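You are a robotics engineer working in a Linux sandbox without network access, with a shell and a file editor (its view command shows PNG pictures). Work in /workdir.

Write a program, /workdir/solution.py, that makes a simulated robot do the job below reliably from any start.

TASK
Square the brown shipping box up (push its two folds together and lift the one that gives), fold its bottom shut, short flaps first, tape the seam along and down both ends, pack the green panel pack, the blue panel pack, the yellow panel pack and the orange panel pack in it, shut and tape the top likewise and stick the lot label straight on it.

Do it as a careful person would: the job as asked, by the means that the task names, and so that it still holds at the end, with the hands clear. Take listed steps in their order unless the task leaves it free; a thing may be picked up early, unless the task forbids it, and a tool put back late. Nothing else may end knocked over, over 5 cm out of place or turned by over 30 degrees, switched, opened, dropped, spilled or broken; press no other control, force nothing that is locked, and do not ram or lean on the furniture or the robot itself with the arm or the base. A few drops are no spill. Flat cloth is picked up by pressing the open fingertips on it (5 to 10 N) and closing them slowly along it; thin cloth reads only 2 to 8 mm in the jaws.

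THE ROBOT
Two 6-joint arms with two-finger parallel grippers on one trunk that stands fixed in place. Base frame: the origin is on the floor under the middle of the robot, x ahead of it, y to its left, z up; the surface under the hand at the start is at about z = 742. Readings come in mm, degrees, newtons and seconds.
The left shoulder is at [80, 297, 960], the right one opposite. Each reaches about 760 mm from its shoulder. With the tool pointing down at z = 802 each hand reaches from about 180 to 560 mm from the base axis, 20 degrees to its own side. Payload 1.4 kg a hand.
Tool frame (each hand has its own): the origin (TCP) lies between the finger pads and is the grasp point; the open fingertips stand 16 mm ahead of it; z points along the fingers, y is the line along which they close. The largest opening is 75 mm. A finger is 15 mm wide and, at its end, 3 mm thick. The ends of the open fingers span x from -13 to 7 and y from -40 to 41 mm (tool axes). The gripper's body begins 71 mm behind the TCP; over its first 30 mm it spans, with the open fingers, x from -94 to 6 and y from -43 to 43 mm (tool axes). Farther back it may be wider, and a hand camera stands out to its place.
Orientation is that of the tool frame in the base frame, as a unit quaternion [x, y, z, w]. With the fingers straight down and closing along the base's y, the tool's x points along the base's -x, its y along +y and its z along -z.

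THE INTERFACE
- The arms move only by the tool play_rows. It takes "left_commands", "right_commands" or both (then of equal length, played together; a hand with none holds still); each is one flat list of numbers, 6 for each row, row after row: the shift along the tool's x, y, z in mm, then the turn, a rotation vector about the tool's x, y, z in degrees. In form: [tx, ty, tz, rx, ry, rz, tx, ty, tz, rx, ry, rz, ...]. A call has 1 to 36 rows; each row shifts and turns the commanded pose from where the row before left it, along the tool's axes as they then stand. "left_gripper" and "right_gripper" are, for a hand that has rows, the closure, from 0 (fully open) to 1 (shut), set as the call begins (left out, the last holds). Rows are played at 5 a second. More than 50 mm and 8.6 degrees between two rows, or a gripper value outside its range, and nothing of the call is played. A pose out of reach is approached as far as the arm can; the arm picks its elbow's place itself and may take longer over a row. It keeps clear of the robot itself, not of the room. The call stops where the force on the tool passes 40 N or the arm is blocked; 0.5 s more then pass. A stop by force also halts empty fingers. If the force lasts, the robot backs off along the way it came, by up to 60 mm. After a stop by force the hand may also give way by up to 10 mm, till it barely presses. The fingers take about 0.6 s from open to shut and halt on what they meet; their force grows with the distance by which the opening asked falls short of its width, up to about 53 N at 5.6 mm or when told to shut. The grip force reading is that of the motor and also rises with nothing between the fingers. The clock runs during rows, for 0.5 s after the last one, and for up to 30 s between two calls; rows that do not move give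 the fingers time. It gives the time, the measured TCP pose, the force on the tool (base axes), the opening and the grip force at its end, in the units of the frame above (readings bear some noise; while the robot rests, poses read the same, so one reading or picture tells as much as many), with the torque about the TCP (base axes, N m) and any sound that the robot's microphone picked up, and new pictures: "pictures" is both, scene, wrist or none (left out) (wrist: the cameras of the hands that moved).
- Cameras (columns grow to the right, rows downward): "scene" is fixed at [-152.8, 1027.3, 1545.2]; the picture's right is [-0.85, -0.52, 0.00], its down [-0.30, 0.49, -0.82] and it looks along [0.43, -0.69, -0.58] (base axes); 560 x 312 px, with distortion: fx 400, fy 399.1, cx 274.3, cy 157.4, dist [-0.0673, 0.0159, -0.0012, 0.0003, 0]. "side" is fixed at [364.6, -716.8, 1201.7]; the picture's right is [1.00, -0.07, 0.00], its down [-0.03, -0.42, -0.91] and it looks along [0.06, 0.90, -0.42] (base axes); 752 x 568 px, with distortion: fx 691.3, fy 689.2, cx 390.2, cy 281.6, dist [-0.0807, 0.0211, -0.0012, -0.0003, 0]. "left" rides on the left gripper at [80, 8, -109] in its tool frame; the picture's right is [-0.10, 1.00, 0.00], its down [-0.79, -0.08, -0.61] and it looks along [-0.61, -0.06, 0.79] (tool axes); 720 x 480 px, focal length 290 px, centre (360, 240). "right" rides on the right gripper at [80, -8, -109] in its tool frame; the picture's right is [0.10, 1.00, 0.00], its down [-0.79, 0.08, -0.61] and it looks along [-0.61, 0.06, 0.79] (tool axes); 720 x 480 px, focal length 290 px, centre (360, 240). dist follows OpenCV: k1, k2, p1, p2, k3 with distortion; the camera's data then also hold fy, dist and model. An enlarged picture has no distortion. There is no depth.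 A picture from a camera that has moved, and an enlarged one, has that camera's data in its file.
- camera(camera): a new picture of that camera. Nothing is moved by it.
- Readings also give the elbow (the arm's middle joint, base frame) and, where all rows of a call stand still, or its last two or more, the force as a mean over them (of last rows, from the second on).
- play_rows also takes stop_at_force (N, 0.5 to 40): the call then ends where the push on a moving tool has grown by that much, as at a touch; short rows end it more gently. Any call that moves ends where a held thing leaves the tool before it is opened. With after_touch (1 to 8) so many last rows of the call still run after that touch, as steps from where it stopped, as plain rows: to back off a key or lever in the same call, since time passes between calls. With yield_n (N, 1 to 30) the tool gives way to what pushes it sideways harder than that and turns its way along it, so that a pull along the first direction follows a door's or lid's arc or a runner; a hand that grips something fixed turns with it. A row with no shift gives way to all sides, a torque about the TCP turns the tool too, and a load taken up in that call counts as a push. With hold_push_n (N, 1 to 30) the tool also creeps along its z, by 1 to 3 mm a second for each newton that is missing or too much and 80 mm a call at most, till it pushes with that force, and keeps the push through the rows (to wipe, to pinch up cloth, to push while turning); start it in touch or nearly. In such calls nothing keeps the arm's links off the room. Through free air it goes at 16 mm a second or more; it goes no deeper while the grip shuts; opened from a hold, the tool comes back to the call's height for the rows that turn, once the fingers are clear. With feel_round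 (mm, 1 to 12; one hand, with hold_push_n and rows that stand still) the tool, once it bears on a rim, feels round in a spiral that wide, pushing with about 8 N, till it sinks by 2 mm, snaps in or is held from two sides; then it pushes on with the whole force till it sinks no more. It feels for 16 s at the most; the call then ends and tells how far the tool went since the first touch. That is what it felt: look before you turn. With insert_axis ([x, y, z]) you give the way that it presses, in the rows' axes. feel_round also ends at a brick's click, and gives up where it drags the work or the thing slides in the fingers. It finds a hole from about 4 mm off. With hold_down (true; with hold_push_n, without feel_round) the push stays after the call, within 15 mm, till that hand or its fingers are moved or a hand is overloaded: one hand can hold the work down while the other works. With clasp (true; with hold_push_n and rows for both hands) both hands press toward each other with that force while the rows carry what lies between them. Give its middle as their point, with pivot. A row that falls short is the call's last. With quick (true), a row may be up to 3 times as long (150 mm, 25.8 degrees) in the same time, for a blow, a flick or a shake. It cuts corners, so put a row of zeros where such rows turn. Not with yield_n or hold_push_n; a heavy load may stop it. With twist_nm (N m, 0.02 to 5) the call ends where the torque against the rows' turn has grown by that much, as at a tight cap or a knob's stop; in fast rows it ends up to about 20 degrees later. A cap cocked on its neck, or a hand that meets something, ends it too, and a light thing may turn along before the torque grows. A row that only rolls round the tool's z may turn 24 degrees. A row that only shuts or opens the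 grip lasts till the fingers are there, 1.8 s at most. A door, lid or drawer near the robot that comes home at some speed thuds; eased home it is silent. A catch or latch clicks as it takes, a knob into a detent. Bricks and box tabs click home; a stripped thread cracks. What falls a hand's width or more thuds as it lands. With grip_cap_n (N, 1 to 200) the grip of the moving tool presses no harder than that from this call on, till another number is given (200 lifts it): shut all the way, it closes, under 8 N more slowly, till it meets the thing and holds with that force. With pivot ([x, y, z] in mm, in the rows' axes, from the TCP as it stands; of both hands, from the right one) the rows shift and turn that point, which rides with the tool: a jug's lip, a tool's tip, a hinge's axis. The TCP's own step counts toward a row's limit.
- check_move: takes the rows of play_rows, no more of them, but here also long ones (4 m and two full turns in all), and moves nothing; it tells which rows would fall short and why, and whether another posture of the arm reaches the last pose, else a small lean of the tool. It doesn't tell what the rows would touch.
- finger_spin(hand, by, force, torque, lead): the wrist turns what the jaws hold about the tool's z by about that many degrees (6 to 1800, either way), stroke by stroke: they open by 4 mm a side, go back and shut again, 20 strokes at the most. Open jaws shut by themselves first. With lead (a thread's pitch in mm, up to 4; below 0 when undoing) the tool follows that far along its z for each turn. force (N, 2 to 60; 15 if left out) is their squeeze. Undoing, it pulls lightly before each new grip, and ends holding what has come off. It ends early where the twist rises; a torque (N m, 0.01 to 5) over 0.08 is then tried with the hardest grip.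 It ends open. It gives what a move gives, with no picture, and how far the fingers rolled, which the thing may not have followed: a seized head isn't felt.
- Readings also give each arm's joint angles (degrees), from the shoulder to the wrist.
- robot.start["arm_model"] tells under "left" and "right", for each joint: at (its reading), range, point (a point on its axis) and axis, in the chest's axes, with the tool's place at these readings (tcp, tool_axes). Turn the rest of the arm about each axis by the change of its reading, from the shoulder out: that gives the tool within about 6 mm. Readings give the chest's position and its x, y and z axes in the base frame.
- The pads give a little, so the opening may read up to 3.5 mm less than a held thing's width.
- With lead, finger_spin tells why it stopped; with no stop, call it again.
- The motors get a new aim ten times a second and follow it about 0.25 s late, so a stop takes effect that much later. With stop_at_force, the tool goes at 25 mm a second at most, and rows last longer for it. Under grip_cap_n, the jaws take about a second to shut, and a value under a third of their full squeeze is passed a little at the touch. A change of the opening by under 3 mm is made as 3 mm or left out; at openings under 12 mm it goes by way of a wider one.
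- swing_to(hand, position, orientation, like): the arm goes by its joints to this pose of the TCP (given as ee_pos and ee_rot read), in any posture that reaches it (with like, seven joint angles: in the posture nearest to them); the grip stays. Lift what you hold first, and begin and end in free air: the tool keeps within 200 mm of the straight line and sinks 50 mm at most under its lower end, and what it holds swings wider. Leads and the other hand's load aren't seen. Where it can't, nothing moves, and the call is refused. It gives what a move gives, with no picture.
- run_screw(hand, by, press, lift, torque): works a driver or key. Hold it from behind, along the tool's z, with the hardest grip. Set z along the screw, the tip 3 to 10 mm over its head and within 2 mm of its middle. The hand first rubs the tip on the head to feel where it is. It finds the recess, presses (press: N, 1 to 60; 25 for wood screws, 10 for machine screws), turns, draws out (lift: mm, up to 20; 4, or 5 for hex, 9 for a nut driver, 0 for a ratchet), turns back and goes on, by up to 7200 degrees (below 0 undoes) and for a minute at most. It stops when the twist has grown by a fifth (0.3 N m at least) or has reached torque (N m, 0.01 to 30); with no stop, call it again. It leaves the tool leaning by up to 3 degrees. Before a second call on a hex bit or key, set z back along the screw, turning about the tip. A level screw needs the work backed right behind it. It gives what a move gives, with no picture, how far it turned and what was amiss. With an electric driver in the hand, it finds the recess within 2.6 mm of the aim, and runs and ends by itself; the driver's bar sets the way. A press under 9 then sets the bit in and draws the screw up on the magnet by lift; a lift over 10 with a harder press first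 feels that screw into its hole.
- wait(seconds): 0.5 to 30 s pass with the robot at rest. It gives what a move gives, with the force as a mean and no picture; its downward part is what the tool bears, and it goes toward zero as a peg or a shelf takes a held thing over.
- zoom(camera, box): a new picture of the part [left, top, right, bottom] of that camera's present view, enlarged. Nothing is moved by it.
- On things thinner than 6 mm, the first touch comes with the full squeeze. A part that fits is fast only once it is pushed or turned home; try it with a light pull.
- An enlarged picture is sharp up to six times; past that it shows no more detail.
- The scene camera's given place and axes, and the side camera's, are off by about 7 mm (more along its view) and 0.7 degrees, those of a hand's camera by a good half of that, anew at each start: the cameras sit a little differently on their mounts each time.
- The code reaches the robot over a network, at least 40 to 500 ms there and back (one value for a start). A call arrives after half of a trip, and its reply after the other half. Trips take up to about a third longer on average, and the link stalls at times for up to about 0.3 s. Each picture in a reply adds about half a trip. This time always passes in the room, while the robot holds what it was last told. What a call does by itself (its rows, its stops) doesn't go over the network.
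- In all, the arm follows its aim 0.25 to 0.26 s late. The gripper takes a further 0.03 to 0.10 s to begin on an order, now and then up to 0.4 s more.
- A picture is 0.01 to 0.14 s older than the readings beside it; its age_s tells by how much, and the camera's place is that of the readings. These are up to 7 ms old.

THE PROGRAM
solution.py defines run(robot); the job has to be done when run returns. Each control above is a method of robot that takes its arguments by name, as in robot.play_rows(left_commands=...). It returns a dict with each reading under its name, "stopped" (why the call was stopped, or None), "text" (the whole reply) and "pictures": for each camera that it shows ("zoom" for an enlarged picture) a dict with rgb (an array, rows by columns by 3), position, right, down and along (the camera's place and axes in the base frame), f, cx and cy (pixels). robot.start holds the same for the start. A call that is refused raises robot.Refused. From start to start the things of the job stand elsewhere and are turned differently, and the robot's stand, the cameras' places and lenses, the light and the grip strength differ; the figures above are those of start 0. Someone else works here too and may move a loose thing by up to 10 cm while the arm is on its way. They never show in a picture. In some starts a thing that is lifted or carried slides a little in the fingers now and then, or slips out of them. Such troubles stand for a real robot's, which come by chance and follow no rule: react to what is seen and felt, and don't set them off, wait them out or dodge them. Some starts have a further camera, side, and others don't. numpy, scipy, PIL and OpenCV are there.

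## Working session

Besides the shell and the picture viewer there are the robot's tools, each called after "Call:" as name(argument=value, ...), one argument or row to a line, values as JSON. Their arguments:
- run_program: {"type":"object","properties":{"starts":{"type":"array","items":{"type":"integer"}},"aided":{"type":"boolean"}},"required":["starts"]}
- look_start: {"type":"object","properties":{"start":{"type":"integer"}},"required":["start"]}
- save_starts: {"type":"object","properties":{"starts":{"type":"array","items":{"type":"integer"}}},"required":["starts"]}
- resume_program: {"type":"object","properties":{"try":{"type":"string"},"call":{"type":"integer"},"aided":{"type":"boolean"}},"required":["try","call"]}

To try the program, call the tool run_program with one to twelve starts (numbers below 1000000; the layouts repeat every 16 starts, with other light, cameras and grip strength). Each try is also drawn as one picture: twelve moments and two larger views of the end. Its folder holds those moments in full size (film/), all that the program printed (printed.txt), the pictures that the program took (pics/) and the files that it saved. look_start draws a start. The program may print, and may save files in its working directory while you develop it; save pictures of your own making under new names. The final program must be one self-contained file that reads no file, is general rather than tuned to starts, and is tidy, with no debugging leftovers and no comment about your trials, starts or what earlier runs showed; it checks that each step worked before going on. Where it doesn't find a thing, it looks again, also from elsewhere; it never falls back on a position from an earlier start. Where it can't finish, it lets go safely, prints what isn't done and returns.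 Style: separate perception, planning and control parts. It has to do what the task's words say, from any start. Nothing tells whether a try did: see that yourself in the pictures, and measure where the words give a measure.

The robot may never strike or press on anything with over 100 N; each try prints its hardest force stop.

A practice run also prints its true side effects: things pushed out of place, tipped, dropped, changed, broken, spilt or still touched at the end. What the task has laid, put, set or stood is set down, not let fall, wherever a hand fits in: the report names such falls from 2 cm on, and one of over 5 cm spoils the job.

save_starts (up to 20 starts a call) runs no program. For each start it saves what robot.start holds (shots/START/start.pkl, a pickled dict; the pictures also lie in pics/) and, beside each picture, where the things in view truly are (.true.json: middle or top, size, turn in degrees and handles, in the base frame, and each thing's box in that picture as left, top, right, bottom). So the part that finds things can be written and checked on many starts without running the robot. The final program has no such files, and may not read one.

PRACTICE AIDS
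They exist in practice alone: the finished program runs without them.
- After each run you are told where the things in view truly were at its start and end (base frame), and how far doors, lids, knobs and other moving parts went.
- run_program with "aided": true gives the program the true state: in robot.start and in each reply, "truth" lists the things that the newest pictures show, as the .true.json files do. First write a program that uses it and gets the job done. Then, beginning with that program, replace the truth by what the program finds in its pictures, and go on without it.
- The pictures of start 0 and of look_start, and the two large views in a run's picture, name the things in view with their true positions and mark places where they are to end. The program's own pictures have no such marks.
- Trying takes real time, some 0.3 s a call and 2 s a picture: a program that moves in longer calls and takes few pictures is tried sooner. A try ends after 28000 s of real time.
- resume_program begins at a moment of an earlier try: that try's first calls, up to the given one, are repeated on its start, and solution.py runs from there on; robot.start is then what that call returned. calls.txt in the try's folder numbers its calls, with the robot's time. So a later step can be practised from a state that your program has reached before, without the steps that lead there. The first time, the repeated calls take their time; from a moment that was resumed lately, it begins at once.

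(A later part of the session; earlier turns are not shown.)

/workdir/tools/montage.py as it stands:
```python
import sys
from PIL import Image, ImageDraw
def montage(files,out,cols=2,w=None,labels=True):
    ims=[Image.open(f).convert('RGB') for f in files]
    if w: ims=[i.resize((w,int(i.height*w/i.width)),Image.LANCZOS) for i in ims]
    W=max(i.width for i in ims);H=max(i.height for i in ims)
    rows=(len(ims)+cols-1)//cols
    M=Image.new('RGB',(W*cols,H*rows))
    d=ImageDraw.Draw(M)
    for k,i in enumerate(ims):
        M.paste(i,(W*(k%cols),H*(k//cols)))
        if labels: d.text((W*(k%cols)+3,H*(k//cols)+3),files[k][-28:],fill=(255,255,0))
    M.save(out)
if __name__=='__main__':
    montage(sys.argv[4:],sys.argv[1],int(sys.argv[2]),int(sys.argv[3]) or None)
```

```bash
cd /workdir && cat src/60_clearance.py src/70_control.py
```

```text
# ======================================================================================
# Planning: clearance and free routes
# ======================================================================================

ROUTE_MARGIN = 22.0


class Block:
    """A box-shaped obstacle."""

    def __init__(self, pose, size):
        self.pose, self.half = pose, np.asarray(size, float) / 2

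    def corners(self):
        return self.pose @ (self.half * np.array(list(itertools.product((-1, 1), repeat=3))))


FURNITURE = [Block(Pose((500, 0, TABLE_Z - 100)), (1400, 2400, 200)), Block(Pose((-20, 0, 870)), (300, 860, 60))]


def hand_spheres(opening):
    """The hand as spheres (x, y, z, radius) in the tool frame."""
    layers = ((12, (-9, 3), 4), (2, (-19, -8, 2), 5), (-12, (-31, -15, 0), 7), (-28, (-45, -24, -3), 9),
              (-44, (-60, -42, -23, -5), 11), (-58, (-76, -53, -30, -7), 13))
    fingers = [(x, side * (opening / 2 + .9 * r), z, r) for side in (-1, 1) for z, xs, r in layers for x in xs]
    body = [(x, y, -86, 19) for x in (-78, -55, -33, -10) for y in (-27, 0, 27)] + [(-44, 0, z, 34) for z in (-118, -142, -166)]
    camera = [(x, 0, -114, 10) for x in (10, 26, 42, 58)] + [(82, 0, -112, 22)]
    return np.array(fingers + body + camera, float)


class Body:
    """An arm with its hand, and with what that holds, as spheres."""

    def __init__(self, arm, opening, load=None):
        self.arm = arm
        self.hand = hand_spheres(opening) if load is None else np.vstack([hand_spheres(opening), load])
        self.radii = np.r_[self.hand[:, 3], [36] * 4, [33] * 7, [45] * 6]

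    def centres(self, q):
        tool, points, directions = self.arm.chain(q + self.arm.errors[:6])
        wrist = tool @ (-HAND_OFFSET, 0, -HAND_LENGTH)
        forearm = turn(directions[2], np.degrees(np.arctan2(60, 245))) @ (points[3] - points[2]) * 245 / FOREARM
        return self.arm.errors[6:9] + np.vstack([
            tool @ self.hand[:, :3], wrist + np.outer((50, 72), unit(points[4] - wrist)),
            points[3] + np.outer((-10, 10), directions[3]), points[3] - np.outer(np.linspace(.12, 1, 7), forearm),
            points[1] + np.outer(np.linspace(.25, 1, 6), points[2] - points[1])])

    def spheres(self, q):
        return np.column_stack([self.centres(q), self.radii])


class Space:
    """What a moving arm has to keep clear of: blocks, and spheres of the other arm."""

    def __init__(self, blocks, spheres=None):
        blocks = FURNITURE + list(blocks)
        self.R, self.half = np.array([b.pose.R for b in blocks]), np.array([b.half for b in blocks])[:, None]
        self.origin = np.array([b.pose.p @ b.pose.R for b in blocks])[:, None]
        self.spheres = spheres

    def gaps(self, spheres):
        """Each sphere's distance to the nearest obstacle."""
        out = np.abs(spheres[:, :3] @ self.R - self.origin) - self.half
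        gaps = (np.linalg.norm(np.maximum(out, 0), axis=2) + np.minimum(out.max(2), 0)).min(0)
        if self.spheres is not None:
            gaps = np.minimum(gaps, (cdist(spheres[:, :3], self.spheres[:, :3]) - self.spheres[:, 3]).min(1))
        return gaps - spheres[:, 3]

    def clearance(self, body, q):
        return self.gaps(body.spheres(q)).min()


def find_route(body, space, start, goal):
    """Joint angles to pass, in straight joint moves, so as to get from start to goal untouched."""
    ends = [(s[:, :3], space.gaps(s) - 2) for s in (body.spheres(start), body.spheres(goal))]
    weights = vec(7, 7, 6, 4, 3, 2)       # rough mm per degree

    def free(q):
        spheres = body.spheres(q)
        needs = [gaps + .25 * np.linalg.norm(spheres[:, :3] - centres, axis=1) for centres, gaps in ends]
        return (space.gaps(spheres) >= np.minimum(np.minimum(*needs), ROUTE_MARGIN)).all()

    def passable(a, b):
        count = int(np.linalg.norm((b - a) * weights) / 14) + 1
        order = np.argsort(np.arange(count) * .618 % 1)[::-1]
        return all(free(a + (b - a) * (k + .5) / count) for k in order)

    def shortened(route):
        if len(route) < 3:
            return route
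        skip = next(k for k in range(len(route) - 1, 0, -1) if k == 1 or passable(route[0], route[k]))
        return route[:1] + shortened(route[skip:])

    if passable(start, goal):
        return [goal]
    random = np.random.default_rng(0)
    trees = [[[start]], [[goal]]]
    for attempt in range(2500):
        grown, other = trees[attempt % 2], trees[1 - attempt % 2]
        spread = vec(15, 20, 20, 25, 25, 25) * random.uniform(.2, 1 + attempt / 300)
        aim = np.clip(start + (goal - start) * random.random() + spread * random.normal(size=6), *(JOINT_RANGE + (4, -4)).T)
        branch = min(grown, key=lambda b: np.linalg.norm((b[-1] - aim) * weights))
        new = branch[-1] + (aim - branch[-1]) * min(1, random.uniform(40, 200) / np.linalg.norm((aim - branch[-1]) * weights))
        if not (free(new) and passable(branch[-1], new)):
            continue
        grown.append(branch + [new])
        for meeting in (other[0], min(other, key=lambda b: np.linalg.norm((b[-1] - new) * weights))):
            if passable(new, meeting[-1]):
                route = grown[-1] + meeting[::-1]
                return shortened(route[::-1] if attempt % 2 else route)[1:]
    raise Failure('no free way for the %s arm' % body.arm.hand)


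# ======================================================================================
# Control: moving the hands
# ======================================================================================

ROWS_PER_CALL = 36
FINGERTIP = vec(0, 0, 16)


class Step:
    """A true tool pose, with the force that a point of the tool is to exert there."""

    def __init__(self, pose, push=(0, 0, 0), at=FINGERTIP):
        self.pose, self.push, self.at = pose, np.array(push, float), np.array(at, float)

    def blend(self, other, part):
        at = other.at if not self.push.any() else self.at if not other.push.any() else self.at + (other.at - self.at) * part
        return Step(self.pose.blend(other.pose, part), self.push + (other.push - self.push) * part, at)


class Load:
    """What a hand holds: its weight, and its centre and bulk (spheres) in the tool frame."""

    def __init__(self, weight, centre, spheres):
        self.weight, self.centre, self.spheres = weight, np.array(centre, float), spheres


class Rig:
    """Moves the hands by their true poses and keeps the latest readings."""

    def __init__(self, robot):
        self.robot, self.reading = robot, robot.start
        self.arms = {hand: Arm(hand) for hand in HANDS}
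        self.aim = {hand: self.read_pose(hand) for hand in HANDS}
        self.last = dict.fromkeys(HANDS)
        self.loads = dict.fromkeys(HANDS)

    def read_pose(self, hand):
        return Pose(self.reading[hand + '_ee_pos'], Rotation.from_quat(self.reading[hand + '_ee_rot']).as_matrix())

    def angles(self, hand):
        return np.array(self.reading[hand + '_joint angles'])[[0, 1, 3, 4, 5, 6]]

    def asked(self, hand):
        return self.arms[hand].inverse(self.aim[hand])[0]

    def opening(self, hand):
        return self.reading[hand + '_width']

    def force(self, hand):
        return np.array(self.reading.get(hand + '_mean force') or self.reading[hand + '_force'])

    def torques(self, hand):
        """Outside torques on the joints, from how far the motors trail their command."""
        return np.clip((self.angles(hand) - self.asked(hand)) / JOINT_GIVE, -3, 3)

    def tool(self, hand):
        """Where the tool truly is."""
        return self.arms[hand].correction(self.angles(hand), self.torques(hand)) @ self.read_pose(hand)

    def weight(self, hand):
        load = self.loads[hand]
        return [(load.centre, -EZ * load.weight)] if load else []

    def target(self, hand):
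        """The true pose that the present command stands for."""
        return self.last[hand].pose if self.last[hand] else self.arms[hand].pose_at(self.asked(hand), self.weight(hand))

    def angles_for(self, hand, step):
        step = step if isinstance(step, Step) else Step(step)
        return self.arms[hand].angles_for(step.pose, self.weight(hand) + [(step.at, -step.push)] * bool(step.push.any()))

    def view(self, hand, picture):
        return View(picture, self.arms[hand], self.angles(hand), self.opening(hand), self.torques(hand))

    def look(self, hand):
        return self.view(hand, self.robot.camera(camera=hand)['pictures'][hand])

    def play(self, commands, grips=None, **options):
        """Plays commanded poses, one a row; returns False where the robot stopped short."""
        count = max(map(len, commands.values()))
        commands = {hand: poses + poses[-1:] * (count - len(poses)) for hand, poses in commands.items()}
        for first in range(0, count, ROWS_PER_CALL):
            parts = {hand: [self.aim[hand]] + poses[first:first + ROWS_PER_CALL] for hand, poses in commands.items()}
            arguments = {hand + '_gripper': float(grip) for hand, grip in (grips or {}).items() if grip is not None}
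            for hand, poses in parts.items():
                steps = [a.inv() @ b for a, b in zip(poses, poses[1:])]
                arguments[hand + '_commands'] = [float(x) for step in steps for x in (*step.p, *to_rotvec(step.R))]
            self.reading = self.robot.play_rows(**arguments, **options)
            if self.reading['stopped']:
                self.aim.update({hand: self.aim_after_stop(hand, poses) for hand, poses in parts.items()})
                self.last.update(dict.fromkeys(parts))
                return False
            self.aim.update({hand: poses[-1] for hand, poses in parts.items()})
        return True

    def aim_after_stop(self, hand, poses):
        """A stop leaves the command on the rows' line, as far along as the tool got."""
        named = re.search(r'row (\d+)', self.reading['stopped'])
        last = min(int(named.group(1)), len(poses) - 1) if named else len(poses) - 1
        first = max(last - 3, 0) if named else 0
        line = [poses[i].blend(poses[i + 1], part) for i in range(first, last) for part in np.linspace(0, 1, 11)]
        now = self.read_pose(hand)
        return min(line[::-1] or poses[:1], key=lambda pose: np.hypot(*(pose.gap(now) * vec(1, 3))))

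    def follow(self, paths, grips=None, step=30, spin=6, rest=0, **options):
        """Leads the hands through their waypoints together, `step` mm and `spin` degrees a row at most."""
        at = {hand: self.last[hand] or Step(self.target(hand)) for hand in paths}
        drift = {hand: self.asked(hand) - self.angles_for(hand, at[hand])[0] for hand in paths}
        commands = {hand: [] for hand in paths}
        for i in range(max(map(len, paths.values()))):
            to = {hand: path[min(i, len(path) - 1)] for hand, path in paths.items()}
            to = {hand: goal if isinstance(goal, Step) else Step(goal) for hand, goal in to.items()}
            count = 1
            for hand in paths:
                now, then = (commands[hand] or [self.aim[hand]])[-1], self.arms[hand].forward(self.angles_for(hand, to[hand])[0])
                count = max(count, int(np.ceil(np.max(now.gap(then) / vec(step, spin)))))
            for hand in paths:
                for part in np.arange(1, count + 1) / count:
                    q = self.angles_for(hand, at[hand].blend(to[hand], part))[0] + drift[hand] * (1 - part) * (i == 0)
                    commands[hand].append(self.arms[hand].forward(q))
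            at = to
        self.last.update(at)
        return self.play({hand: poses + poses[-1:] * rest for hand, poses in commands.items()}, grips, **options)

    def move(self, hand, *waypoints, grip=None, **options):
        return self.follow({hand: waypoints}, {hand: grip}, **options)

    def shift(self, hand, by, **options):
        return self.move(hand, self.target(hand).moved(by), **options)

    def grip(self, hand, closure, rows=3, **options):
        return self.play({hand: [self.aim[hand]] * rows}, {hand: closure}, **options)

    def sweep(self, routes, grips=None, pace=1.0, **options):
        """Leads the arms by their joints through lists of joint angles."""
        commands = {}
        for hand, route in routes.items():
            arm = self.arms[hand]
            commands[hand], at, self.last[hand] = [], self.asked(hand), None
            for q in route:
                probe = [arm.forward(at + (q - at) * part) for part in np.linspace(0, 1, 21)]
                count = int(np.ceil(max(1, 20 * np.max([a.gap(b) / vec(42, 8) / pace for a, b in zip(probe, probe[1:])]))))
                commands[hand] += [arm.forward(at + (q - at) * (k + 1) / count) for k in range(count)]
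                commands[hand] += commands[hand][-1:] * (q is not route[-1])
                at = q
        return self.play(commands, grips, **options)

    def body(self, hand, opening=None):
        return Body(self.arms[hand], self.opening(hand) if opening is None else opening, self.loads[hand] and self.loads[hand].spheres)

    def space(self, hand, blocks):
        """What this hand has to keep clear of: the blocks and the other arm."""
        other = OTHER[hand]
        return Space(blocks, self.body(other).spheres(self.angles(other)))

    def travel(self, hand, pose, blocks, grip=None, pace=1.0):
        """Takes a hand through free air to a pose."""
        arm = self.arms[hand]
        opening = max(self.opening(hand), 0 if grip is None else 75 * (1 - grip))
        start = arm.angles_for(self.target(hand))[0]
        route = find_route(self.body(hand, opening), self.space(hand, blocks), start, arm.angles_for(pose)[0])
        return self.sweep({hand: [q - JOINT_GIVE * arm.torques(q, self.weight(hand)) for q in route[:-1]]
                           + [self.angles_for(hand, pose)[0]]}, {hand: grip}, pace)

    def settle(self, goals, tolerance=1.0, tries=3):
        """Nudges resting hands until they are truly at their goals."""
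        for _ in range(tries):
            off = {hand: goal for hand, goal in goals.items() if np.max(self.tool(hand).gap(goal) / vec(1, .7)) > tolerance}
            if not off:
                break
            nudged = {}
            for hand, goal in off.items():
                tool, target = self.tool(hand), self.target(hand)
                nudged[hand] = [Pose(target.p + goal.p - tool.p, goal.R @ tool.R.T @ target.R)]
            self.follow(nudged)
```

```bash
cd /workdir && cat dev/harness.py build.py dev/e9.py dev/e10.py
```

```text
# ---------------------------------------------------------------- development harness
import pickle, time, traceback
np.set_printoptions(precision=1, suppress=True, linewidth=200)
KNOWN={0:{'left':[0.41,-0.23,-0.07,-4.66,1.24,-3.95,-18.8,-5.4,1.0,-1.3,-5.22,1.44,-0.39,0.32,0.19],
          'right':[0.46,-0.13,-0.35,3.17,1.71,-2.48,10.6,2.4,-3.6,3.74,-1.21,0.7,0.34,0.01,0]}}
class Spy:
    def __init__(s,robot):
        s.r=robot; s.start=robot.start; s.n=0; s.log=[]; s.truth={}; s.cams={}; s.mem={}; s.rig=None; s.pics=True
        if RESUME: s.n=RESUME['n']; s.truth=RESUME['truth']; s.mem=pickle.loads(RESUME['mem'])
        s.note(robot.start,'start',{})
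    def note(s,r,what,kw):
        for t in r.get('truth') or []: s.truth[t['name'].replace('brown shipping ','')]=t
        s.cams.update(r.get('pictures') or {})
        e={k:v for k,v in r.items() if k!='truth'}; e.update(n=s.n,what=what,truth=dict(s.truth),args={k:v for k,v in kw.items() if 'commands' not in k})
        if not s.pics: e.pop('pictures',None)
        s.log.append(e)
    def snap(s):
        if s.rig:
            g=s.rig; s.log[-1].update(aim={h:(p.p,p.R) for h,p in g.aim.items()},errors={h:a.errors.copy() for h,a in g.arms.items()},
                read={k:v for k,v in g.reading.items() if k not in('pictures','truth')},mem=pickle.dumps(s.mem),
                extra=({h:l and (l.pose.p,l.pose.R,l.push,l.at) for h,l in g.last.items()},{h:l and (l.weight,l.centre,l.spheres) for h,l in g.loads.items()}))
    def __getattr__(s,name):
        def f(**kw):
            s.snap(); r=getattr(s.r,name)(**kw); s.n+=1; s.note(r,name,kw)
            if r.get('stopped'): print('  STOP',s.n,r['stopped'][:110])
            m=re.search(r'[^.\n]*\b(sound|heard|click|thud|crack|rasp|tear)[^.\n]*',r.get('text',''),re.I)
            if m: print('  SOUND',s.n,m.group(0)[:120])
            return r
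        return f
    def save(s): s.snap(); pickle.dump(s.log,open('log.pkl','wb'))
class Dev(Rig):
    def __init__(s,spy):
        if RESUME: spy.start=RESUME['read']
        Rig.__init__(s,spy); spy.rig=s; s.T=spy.truth; s.mem=spy.mem
        if RESUME:
            s.aim={h:Pose(*p) for h,p in RESUME['aim'].items()}
            for h in HANDS: s.arms[h].errors=np.array(RESUME['errors'][h])
            if RESUME.get('extra'):
                s.last={h:l and Step(Pose(*l[:2]),*l[2:]) for h,l in RESUME['extra'][0].items()}; s.loads={h:l and Load(*l) for h,l in RESUME['extra'][1].items()}
    def known(s,k=0):
        for h in HANDS: s.arms[h].errors=np.array(KNOWN[k][h],float)
    def play(s,commands,grips=None,**o):
        for h,ps in commands.items():
            qs=[s.arms[h].inverse(p) for p in ps]
            ms=[min((q-JOINT_RANGE[:,0]).min(),(JOINT_RANGE[:,1]-q).min(),sp/2) for q,sp in qs]; k=int(np.argmin(ms))
            if ms[k]<0: print('  UNREACH',h,k,len(ps),ps[k].p,qs[k][0],round(ms[k],1))
        return Rig.play(s,commands,grips,**o)
    def jump(s,grips=None,**routes):
        return s.sweep({h:[s.angles_for(h,p)[0] for p in (r if isinstance(r,(list,tuple)) else [r])] for h,r in routes.items()},grips)
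    def cam(s,c='side'): return s.robot.camera(camera=c)['pictures'][c]
    def zoom_at(s,c,p,half):
        if c in HANDS:
            v=s.look(c); (u,w),z=v.project(p); cam=s.robot.cams[c]
        else:
            cam=s.robot.cams[c] if c in s.robot.cams else s.cam(c)
            d=np.asarray(p,float)-cam['position']; z=d@cam['along']; u,w=cam['cx']+cam['f']*(d@cam['right'])/z,cam['cy']+cam['f']*(d@cam['down'])/z
        r=cam['f']*half/z; H,W=cam['rgb'].shape[:2]; h=r*H/W
        return s.robot.zoom(camera=c,box=[int(x) for x in(max(0,u-r),max(0,w-h),min(W,u+r),min(H,w+h))])
    def show(s,tag='',hands=HANDS):
        o=f'[{s.robot.n}] t={s.reading["time"]} {tag}'
        for h in hands: o+=f' | {h[0]} {s.tool(h).p} lag{s.target(h).p-s.tool(h).p} F{s.force(h)} w{s.opening(h)}'
        print(o)
    def state(s,tag=''):
        short=lambda k:''.join(w[0].upper() if w in('top','bottom') else w[0] for w in k.split()[1:] if w!='flap')
        b=s.T['box']
        print(f'   [{s.robot.n}]',tag,' '.join(f"{short(k)}{t['now']:.0f}" for k,t in sorted(s.T.items(),key=lambda kt:short(kt[0])[::-1]) if 'now' in t and k.startswith('box')),b['centre'],b['yaw'],b['tilt'])
    def blocks(s,*skip):
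        out=[Block(Pose((s.mem.get('card',640)+95,100,885),turn(EY,31)),(12,460,340))]
        for k,t in s.T.items():
            if k.startswith('box') or 'size' not in t or 'centre' not in t or any(w in k for w in skip): continue
            out.append(Block(flat_pose(t['centre'],t['yaw']),t['size']))
        return out
    def flat(s):
        t=s.T['box']; return flat_pose((*t['centre'][:2],742),t['yaw'])
def tip(p,R,off=(0,0,16)): return Pose(np.asarray(p,float)-R@np.array(off,float),R)
def lean(toward,angle,x):
    """tool pointing down, its tip leaning toward `toward` by angle"""
    return axes(-EZ*cosd(angle)+unit(toward)*sind(angle),x)
def run(robot):
    spy=Spy(robot)
    try: main(Dev(spy))
    except Exception as e: print('EXC',repr(e),[f'{f.name}:{f.lineno}' for f in traceback.extract_tb(e.__traceback__)][-5:])
    finally: spy.save()
def clasp(h,C,f,pitch,al=30,half=110,sg=1):
    a=np.cross(EZ,f); n=-SIDE[h]*a; d=f*sind(pitch)+EZ*cosd(pitch)
    return tip(C-n*half,axes(n*cosd(al)+d*sind(al),sg*d),(-10 if sg>0 else 5,0,16))
def both(fn): return {h:fn(h) for h in HANDS}
def calibrate(g):
    unknown=[Block(Pose((615,0,885),turn(EY,31)),(12,1460,340)),Block(Pose((500,0,790)),(700,1400,100))]
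    P=np.array(CALIBRATION_POSTURES,float); views=[]
    for h in sorted(HANDS,key=lambda h:-SIDE[h]*g.tool(h).p[1]): g.travel(h,g.arms[h].forward(P[0]),unknown,grip=0)
    for q in P:
        g.sweep({h:[q] for h in HANDS}); g.play({h:[g.aim[h]] for h in HANDS},pictures='wrist')
        views+=[View(g.reading['pictures'][h],g.arms[h],g.angles(h),75) for h in HANDS]
    t=time.process_time(); pts,ok=calibrate_arms(g.arms,views)
    print('cal',ok,len(pts),round(time.process_time()-t,1))
    for h in HANDS: print(h,np.round(g.arms[h].errors,2).tolist())
    return pts
def gun_pose(t): return flat_pose(t['handles'][0],t['yaw'])
def gun_work(contact,travel,phi):
    """gun frame with the roller centre at `contact`, nose down and swung by phi toward the travel"""
    t=unit(travel); X=-EZ*cosd(phi)+t*sind(phi); Y=-t*cosd(phi)-EZ*sind(phi)
    R=np.column_stack([X,Y,np.cross(X,Y)]); return Pose(np.asarray(contact,float)-R@vec(234.5,-32,0),R)
def gunrep(g,tag,held):
    t=g.T.get('red tape gun',dict(centre=0,yaw=0,tilt=0)); G=g.tool('right')@held.inv()
    print(f'   [{g.robot.n}]',tag,'gun',t['centre'],t['yaw'],t['tilt'],t.get('handles'),'expected',G@(93,18,0),G.p,[k for k in g.T if 'tape' in k and 'gun' not in k])
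def gun_load(held):
    sp=np.array([(x,0,0,18) for x in(-35,-5,25,55)]+[(131+30*cosd(a),26+30*sind(a),z,24) for a in range(0,360,60) for z in(-8,8)]+[(x,y,z,16) for x,y in((200,-10),(232,-28)) for z in(-16,0,16)],float)
    sp[:,:3]=held.inv()@sp[:,:3]
    return Load(4.4,held.inv()@(102,15,-2),sp)
#!/usr/bin/env python3
# build.py [RUNNO[_start]:CALL] files...   -> solution.py = src/* + dev/harness.py + files, with the state of that moment embedded
import sys,glob,pickle,os
a=sys.argv[1:]; head='RESUME=None\n'
if ':' in a[0]:
    run,call=a.pop(0).split(':'); run,_,st=run.partition('_'); d=glob.glob(f'/workdir/runs/{int(run):03d}_start{st or "*"}')[0]
    log=pickle.load(open(d+'/log.pkl','rb')); e=[x for x in log if x['n']==int(call)][0]
    head='import pickle\nRESUME=pickle.loads(%r)\n'%pickle.dumps({k:e.get(k) for k in('n','aim','errors','read','mem','truth','extra')})
    print('resume',os.path.basename(d),call,e['what'])
src=sorted(glob.glob('/workdir/src/*.py'))
open('/workdir/solution.py','w').write(head+''.join(open(f).read() for f in src+['/workdir/dev/harness.py']+a))
compile(open('/workdir/solution.py').read(),'solution.py','exec')
def main(g):
    def cl(h,C,f,p,half,F=0,al=38):
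        n=-SIDE[h]*np.cross(EZ,f); return Step(clasp(h,C,f,p,al,half,-1),n*F,(5,0,16))
    B=g.flat(); u,v=B.R[:,0],B.R[:,1]; C=B.p+EZ*77
    tube=Block(flat_pose(C,heading(u)),(245,255,158))
    for h in HANDS: g.travel(h,cl(h,C+EZ*10,v,130,150).pose,g.blocks()+[tube],grip=0)
    for k,(F,al) in enumerate(((3,38),(12,38),(6,20))):
        B=g.flat(); u,v=B.R[:,0],B.R[:,1]; C=B.p+EZ*80
        go=lambda d,half,F=0,**k: g.follow(both(lambda h:[cl(h,C+d,v,135,half,F,al)]),**k)
        go(0*v,125,step=8); go(0*v,113,step=4); go(0*v,113,F,step=4,rest=3); g.show(f'try {F}')
        for z in (3,8,25):
            go(EZ*z,113,F,step=4 if k else 20); g.cam(); g.state(f'try z{z}')
        g.show(); go(0*v,113,F,step=6); go(0*v,125,step=6); g.cam(); g.state()
def main(g):
    calibrate(g)
    g.cam('scene'); B=g.flat(); O=B.p; u,v=B.R[:,0],B.R[:,1]
    Rl=turn(u,12)@lean(u,45,-v)
    R=lambda t: lean(-u,t,-v)
    g.travel('left',tip(O-u*125+EZ*100,Rl),g.blocks(),grip=1); g.travel('right',tip(O+u*272+EZ*120,R(25)),g.blocks(),grip=1)
    g.follow({'left':[tip(O-u*125+EZ*25,Rl)],'right':[tip(O+u*272+EZ*25,R(25))]})
    g.move('left',tip(O-u*125-EZ*15,Rl),step=5,stop_at_force=4)
    g.move('right',tip(O+u*272-EZ*15,R(25)),step=5,stop_at_force=4)
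    z={h:(g.tool(h)@(0,0,16))[2]-742 for h in HANDS}; print('tip z',z)
    for h in HANDS: g.arms[h].errors[8]-=np.clip(z[h],-4,3)
    g.follow({'left':[tip(O-u*110+EZ*0,Rl)],'right':[tip(O+u*245+EZ*1,R(25))]},step=4); g.show('pinch')
    H=O+u*110+EZ*3
    def arc(a,r=135,s=0): return tip(H+u*s+r*(u*cosd(a)+EZ*sind(a)),R(25+min(a,90)/6))
    g.move('right',*[arc(x) for x in np.arange(2.5,80.1,2.5)]); g.cam('scene'); g.state()
    S=100
    g.follow({'left':[tip(O+u*(S-110)+EZ*3,Rl)],'right':[arc(80,135,S)]},step=8)
    g.move('right',*[arc(x,135,S) for x in np.arange(82.5,105.1,2.5)],arc(105,122,S))
    g.shift('left',-u*25+EZ*10,step=6); g.jump(left=Pose((330,330,920),turn(u,12)@DOWN))
    g.move('right',*[arc(x,120,S) for x in np.arange(108,150.1,3)]); g.cam('scene'); g.state()
    g.move('right',arc(135,150,S),*[arc(x,165,S) for x in np.arange(130,104,-5)],arc(100,185,S),step=8)
    g.shift('right',u*60+EZ*20); g.cam('scene'); g.state('free')
    cl=lambda h,C,f,p,half: clasp(h,C,f,p,38,half,-1)
    B=g.flat(); u,v=B.R[:,0],B.R[:,1]; C=B.p+EZ*80
    tube=Block(flat_pose(C,heading(u)),(245,255,158))
    for h in HANDS: g.travel(h,cl(h,C+EZ*20,v,140,140),g.blocks()+[tube],grip=0)
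    go=lambda d,half,**k: g.follow(both(lambda h:[cl(h,C+d,v,140,half)]),**k)
    go(0*v,125,step=8); go(0*v,95,step=4,rest=3); g.show('clasp')
    go(EZ*30,95,step=4); g.cam('scene'); g.state('lift'); g.show()
    go(0*v,95,step=4); go(0*v,130,step=6)
```

View /workdir/start0/pics/000_side.png

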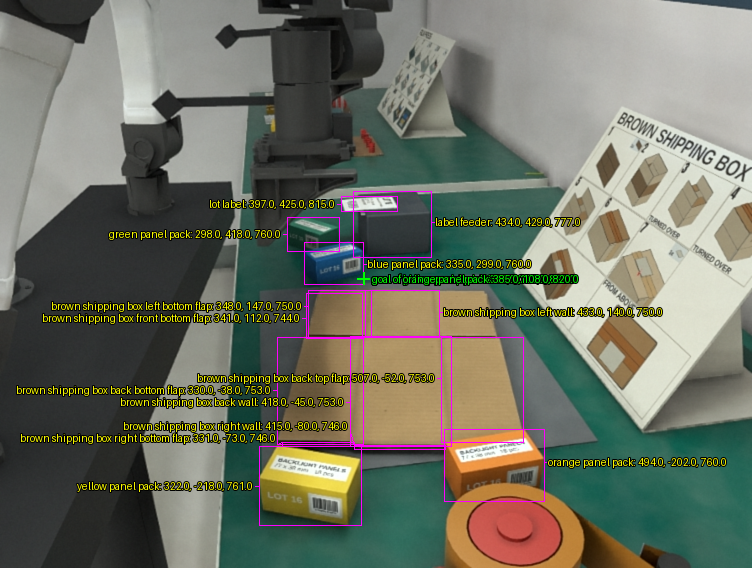

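```bash
cd /workdir && cat runs/029_start0/printed.txt | head -40; ls runs/029_start0 runs/029_start0/pics; cat tools/last.sh tools/dry.py tools/lib.py tools/layouts.py
```

```text
[28] t=57.4 try 3 | l [433.  166.7 825.7] lag[ 0.  -1.1  0.4] F[ 0.7  3.8 -0.2] w75.0 | r [409.  -90.7 822.9] lag[ 1.6 -0.1  3.3] F[-0.1 -3.5 -0.5] w74.8
   [30] try z3 bB0 fB0 lB-0 rB0 bT0 fT0 lT-0 rT0 bw89 lw91 rw91 [426.0, 38.0, 744.0] -96.0 0
   [32] try z8 bB0 fB0 lB-0 rB0 bT0 fT0 lT-0 rT0 bw90 lw91 rw90 [426.0, 38.0, 744.0] -96.0 0
   [34] try z25 bB0 fB0 lB-0 rB0 bT0 fT0 lT-0 rT0 bw90 lw90 rw90 [426.0, 38.0, 744.0] -95.0 0
[34] t=60.4  | l [433.6 166.5 849.9] lag[-0.5 -1.   1.3] F[ 2.   3.7 -0.7] w75.0 | r [409.3 -90.9 846.6] lag[1.4 0.  4.6] F[ 0.8 -2.  -1.7] w74.8
   [37]  bB0 fB0 lB-0 rB0 bT0 fT0 lT-0 rT0 bw90 lw90 rw90 [426.0, 37.0, 744.0] -95.0 0
[40] t=69.8 try 12 | l [433.1 164.9 825.5] lag[-0.1  0.7  0.7] F[ 1.7 12.5 -0.6] w75.0 | r [407.5 -90.3 822.3] lag[ 3.1 -0.5  3.9] F[ -1.4 -11.7  -0.4] w74.8
   [42] try z3 bB0 fB0 lB-0 rB0 bT0 fT0 lT-0 rT0 bw90 lw90 rw90 [427.0, 38.0, 744.0] -95.0 0
   [44] try z8 bB0 fB0 lB-0 rB0 bT0 fT0 lT-0 rT0 bw90 lw90 rw90 [427.0, 38.0, 744.0] -95.0 0
   [46] try z25 bB0 fB0 lB-0 rB0 bT0 fT0 lT-0 rT0 bw90 lw90 rw90 [427.0, 38.0, 744.0] -95.0 0
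[46] t=73.7  | l [433.4 164.6 847.5] lag[-0.4  1.   3.7] F[ 1.5 12.1 -0.9] w75.0 | r [409.3 -90.  848.1] lag[ 1.4 -0.8  3.1] F[ -0.1 -12.2  -1.6] w74.8
   [49]  bB0 fB0 lB-0 rB0 bT0 fT0 lT-0 rT0 bw90 lw90 rw90 [427.0, 38.0, 744.0] -95.0 0
[52] t=83.0 try 6 | l [439.  164.4 830.2] lag[-1.2  2.9 -7.6] F[-0.9  6.4  4.7] w74.7 | r [414.8 -93.9 829.8] lag[ 0.3  2.7 -7.2] F[-2.5 -8.9  5.8] w74.4
   [54] try z3 bB0 fB0 lB-0 rB0 bT0 fT0 lT-0 rT0 bw91 lw89 rw89 [427.0, 37.0, 744.0] -95.0 0
   [56] try z8 bB0 fB0 lB-0 rB0 bT0 fT0 lT-0 rT0 bw91 lw89 rw89 [426.0, 38.0, 744.0] -94.0 0
   [58] try z25 bB0 fB0 lB-0 rB0 bT0 fT0 lT-0 rT0 bw91 lw89 rw89 [423.0, 38.0, 757.0] -94.0 1
[58] t=86.9  | l [435.5 164.8 842.4] lag[2.2 2.5 5.2] F[ 0.8  5.1 -1.8] w75.0 | r [413.2 -92.9 844.1] lag[1.9 1.7 3.5] F[-0.7 -5.1 -1.2] w74.8
   [61]  bB0 fB0 lB-0 rB0 bT0 fT1 lT-0 rT0 bw91 lw89 rw89 [426.0, 38.0, 744.0] -95.0 0
runs/029_start0:
calls.txt
film
film.png
log.pkl
pics
printed.txt
solution.py

runs/029_start0/pics:
033_side.json
033_side.png
042_side.json
042_side.png
044_side.json
044_side.png
046_side.json
046_side.png
050_side.json
050_side.png
056_side.json
056_side.png
058_side.json
058_side.png
060_side.json
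060_side.png
064_side.json
064_side.png
070_side.json
070_side.png
072_side.json
072_side.png
075_side.json
075_side.png
078_side.json
078_side.png
#!/bin/bash
# last.sh pattern cols width [first] [count] : montage of the newest run's pictures
d=${RUN:-$(ls -d /workdir/runs/*/ | tail -1)}
python3 /workdir/tools/montage.py /workdir/view/m.png $2 $3 $(ls $d/pics/*.png | grep -v '/000_' | grep -E "$1" | tail -n +${4:-1} | head -${5:-24})
#!/usr/bin/env python3
# dry.py [start] : run solution.py against a kinematic mock (no physics)
import sys,pickle,os,numpy as np
sys.path.insert(0,'/workdir/tools'); from layouts import full
from scipy.spatial.transform import Rotation
N={}; exec(compile(open('/workdir/solution.py').read(),'solution.py','exec'),N)
st=int(sys.argv[1]) if len(sys.argv)>1 else 116
class Mock:
    class Refused(Exception): pass
    def __init__(s):
        s.start=pickle.load(open(f'/workdir/shots/{st}/start.pkl','rb')); R=N.get('RESUME')
        s.pics=s.start['pictures']; s.r=dict(R['read'] if R else s.start); s.t=s.r['time']
        if not R: s.start['truth']=list(full(st).values())
        s.arms={h:N['Arm'](h) for h in N['HANDS']}
        s.p={h:N['Pose'](*R['aim'][h]) if R else N['Pose'](s.r[h+'_ee_pos'],Rotation.from_quat(s.r[h+'_ee_rot']).as_matrix()) for h in N['HANDS']}
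    def out(s):
        for h,p in s.p.items():
            q=s.arms[h].inverse(p)[0]
            s.r.update({h+'_ee_pos':list(p.p),h+'_ee_rot':list(Rotation.from_matrix(p.R).as_quat()),h+'_joint angles':list(np.insert(q,2,0))})
        s.r.update(time=round(s.t,1),stopped=None,text='',pictures=dict(s.pics,zoom=s.pics['scene'],side=s.pics['scene'])); s.r.pop('truth',None); return dict(s.r)
    def play_rows(s,**k):
        for h in s.p:
            rows=np.array(k.get(h+'_commands',[])).reshape(-1,6)
            if len(rows): n=len(rows)
            for r in rows:
                m=3 if k.get('quick') else 1
                assert np.linalg.norm(r[:3])<=50*m and np.linalg.norm(r[3:])<=8.6*m,('row too long',r)
                s.p[h]=s.p[h]@N['Pose'](r[:3],N['from_rotvec'](r[3:]))
            if h+'_gripper' in k: s.r[h+'_width']=75*(1-k[h+'_gripper'])
        s.t+=.2*n+.7; return s.out()
    def __getattr__(s,n): return lambda **k: s.out()
N['calibrate_arms']=lambda arms,views:(np.zeros((0,3)),True)
os.makedirs('/tmp/dry',exist_ok=True); os.chdir('/tmp/dry'); m=Mock(); N['run'](m); print('dry time',round(m.t))
# offline helpers: exec the src modules, load logs, build Views
import glob,pickle,sys,os,json
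RESUME=None
for _f in sorted(glob.glob('/workdir/src/*.py')): exec(compile(open(_f).read(),_f,'exec'))
exec(open('/workdir/dev/harness.py').read())
from PIL import Image
def load(run,start='*'):
    return pickle.load(open(glob.glob(f'/workdir/runs/{int(run):03d}_start{start}')[0]+'/log.pkl','rb'))
def arms_of(errors):
    arms={h:Arm(h) for h in HANDS}
    for h in HANDS: arms[h].errors=np.array(errors[h],float)
    return arms
def views_of(log,arms=None):
    """{call: View} for hand pictures and their zooms"""
    arms=arms or arms_of(log[-1]['errors']); out={}; last=None
    for k,e in enumerate(log):
        if 'left_joint angles' in e: last=e
        elif last is None: last=e['read']
        for c,p in (e.get('pictures') or {}).items():
            h=c if c in HANDS else None
            if c=='zoom':
                h=[h for h in HANDS if np.linalg.norm(np.array(p['position'])-last[h+'_ee_pos'])<150]; h=h[0] if h else None
            if h: out[(e.get('n',k),c)]=View(p,arms[h],np.array(last[h+'_joint angles'])[[0,1,3,4,5,6]],last[h+'_width'])
    return out
def ortho(view,frame,xr,yr,res=.5):
    xs=np.arange(*xr,res); ys=np.arange(yr[1],yr[0],-res); X,Y=np.meshgrid(xs,ys)
    px,d=view.project(frame@np.stack([X,Y,0*X],-1)); px[d<5]=-10
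    return view.sample(view.rgb,px)
def grid(img,xr,yr,res=.5,step=20):
    img=img.copy()
    for x in range(int(np.ceil(xr[0]/step))*step,int(xr[1]),step):
        c=int((x-xr[0])/res); img[::3,c]=(0,255,255); cv2.putText(img,str(x),(c+1,10),0,.33,(255,255,0))
    for y in range(int(np.ceil(yr[0]/step))*step,int(yr[1]),step):
        r=int((yr[1]-y)/res)-1; img[r,::3]=(0,255,255); cv2.putText(img,str(y),(0,r-1),0,.33,(255,255,0))
    return img
def sheet(imgs,cols,out='/workdir/view/m.png',w=None):
    if w: imgs=[cv2.resize(i,(w,int(i.shape[0]*w/i.shape[1])),interpolation=cv2.INTER_AREA) for i in imgs]
    imgs=[np.dstack([i]*3) if i.ndim==2 else i for i in imgs]
    H=max(i.shape[0] for i in imgs); W=max(i.shape[1] for i in imgs); rows=-(-len(imgs)//cols)
    M=np.zeros((H*rows,W*cols,3),np.uint8)
    for k,i in enumerate(imgs): M[H*(k//cols):H*(k//cols)+i.shape[0],W*(k%cols):W*(k%cols)+i.shape[1]]=i
    Image.fromarray(M).save(out)
def triangulate(pairs):
    A=np.zeros((3,3)); b=np.zeros(3)
    for v,px in pairs:
        d=v.rays(px); P=np.eye(3)-np.outer(d,d); A+=P; b+=P@v.pose.p
    p=np.linalg.solve(A,b); return p,[round(float(np.linalg.norm(v.project(p)[0]-px)),1) for v,px in pairs]
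import json,glob
def layout(s):
    T={}
    for f in glob.glob(f'/workdir/shots/{s}/pics/*.true.json'):
        d=json.load(open(f))
        for t in (d if isinstance(d,list) else d['things']): T[t['name'].replace('brown shipping ','')]=t
    return T
def full(s):
    T={}
    for k in [s]+[k for k in range(116,136) if k%16==s%16]: T.update(layout(k))
    return T
```

```bash
cd /workdir && tools/last.sh 'side' 3 620 1 13 && cat runs/029_start0/calls.txt | tail -45 | cut -c1-150
```

```text
17 33.2 s camera
18 37.9 s wait
19 38.1 s camera
20 43.8 s play_rows
21 44.0 s camera
22 45.3 s play_rows
23 45.5 s camera
24 48.8 s play_rows
25 52.6 s play_rows
26 54.0 s play_rows
27 55.5 s play_rows
28 57.4 s play_rows
29 58.2 s play_rows
30 58.4 s camera
31 59.4 s play_rows
32 59.5 s camera
33 60.4 s play_rows
34 60.6 s camera
35 62.3 s play_rows
36 64.0 s play_rows
37 64.1 s camera
38 65.0 s play_rows
39 66.5 s play_rows
40 69.8 s play_rows
41 70.6 s play_rows
42 70.7 s camera
43 71.9 s play_rows
44 72.0 s camera
45 73.7 s play_rows
46 73.9 s camera
47 75.6 s play_rows
48 77.9 s play_rows
49 78.0 s camera
50 79.4 s play_rows
51 80.9 s play_rows
52 83.0 s play_rows
53 83.8 s play_rows
54 83.9 s camera
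55 85.1 s play_rows
56 85.2 s camera
57 86.9 s play_rows
58 87.1 s camera
59 88.8 s play_rows
60 90.7 s play_rows
61 90.8 s camera
```

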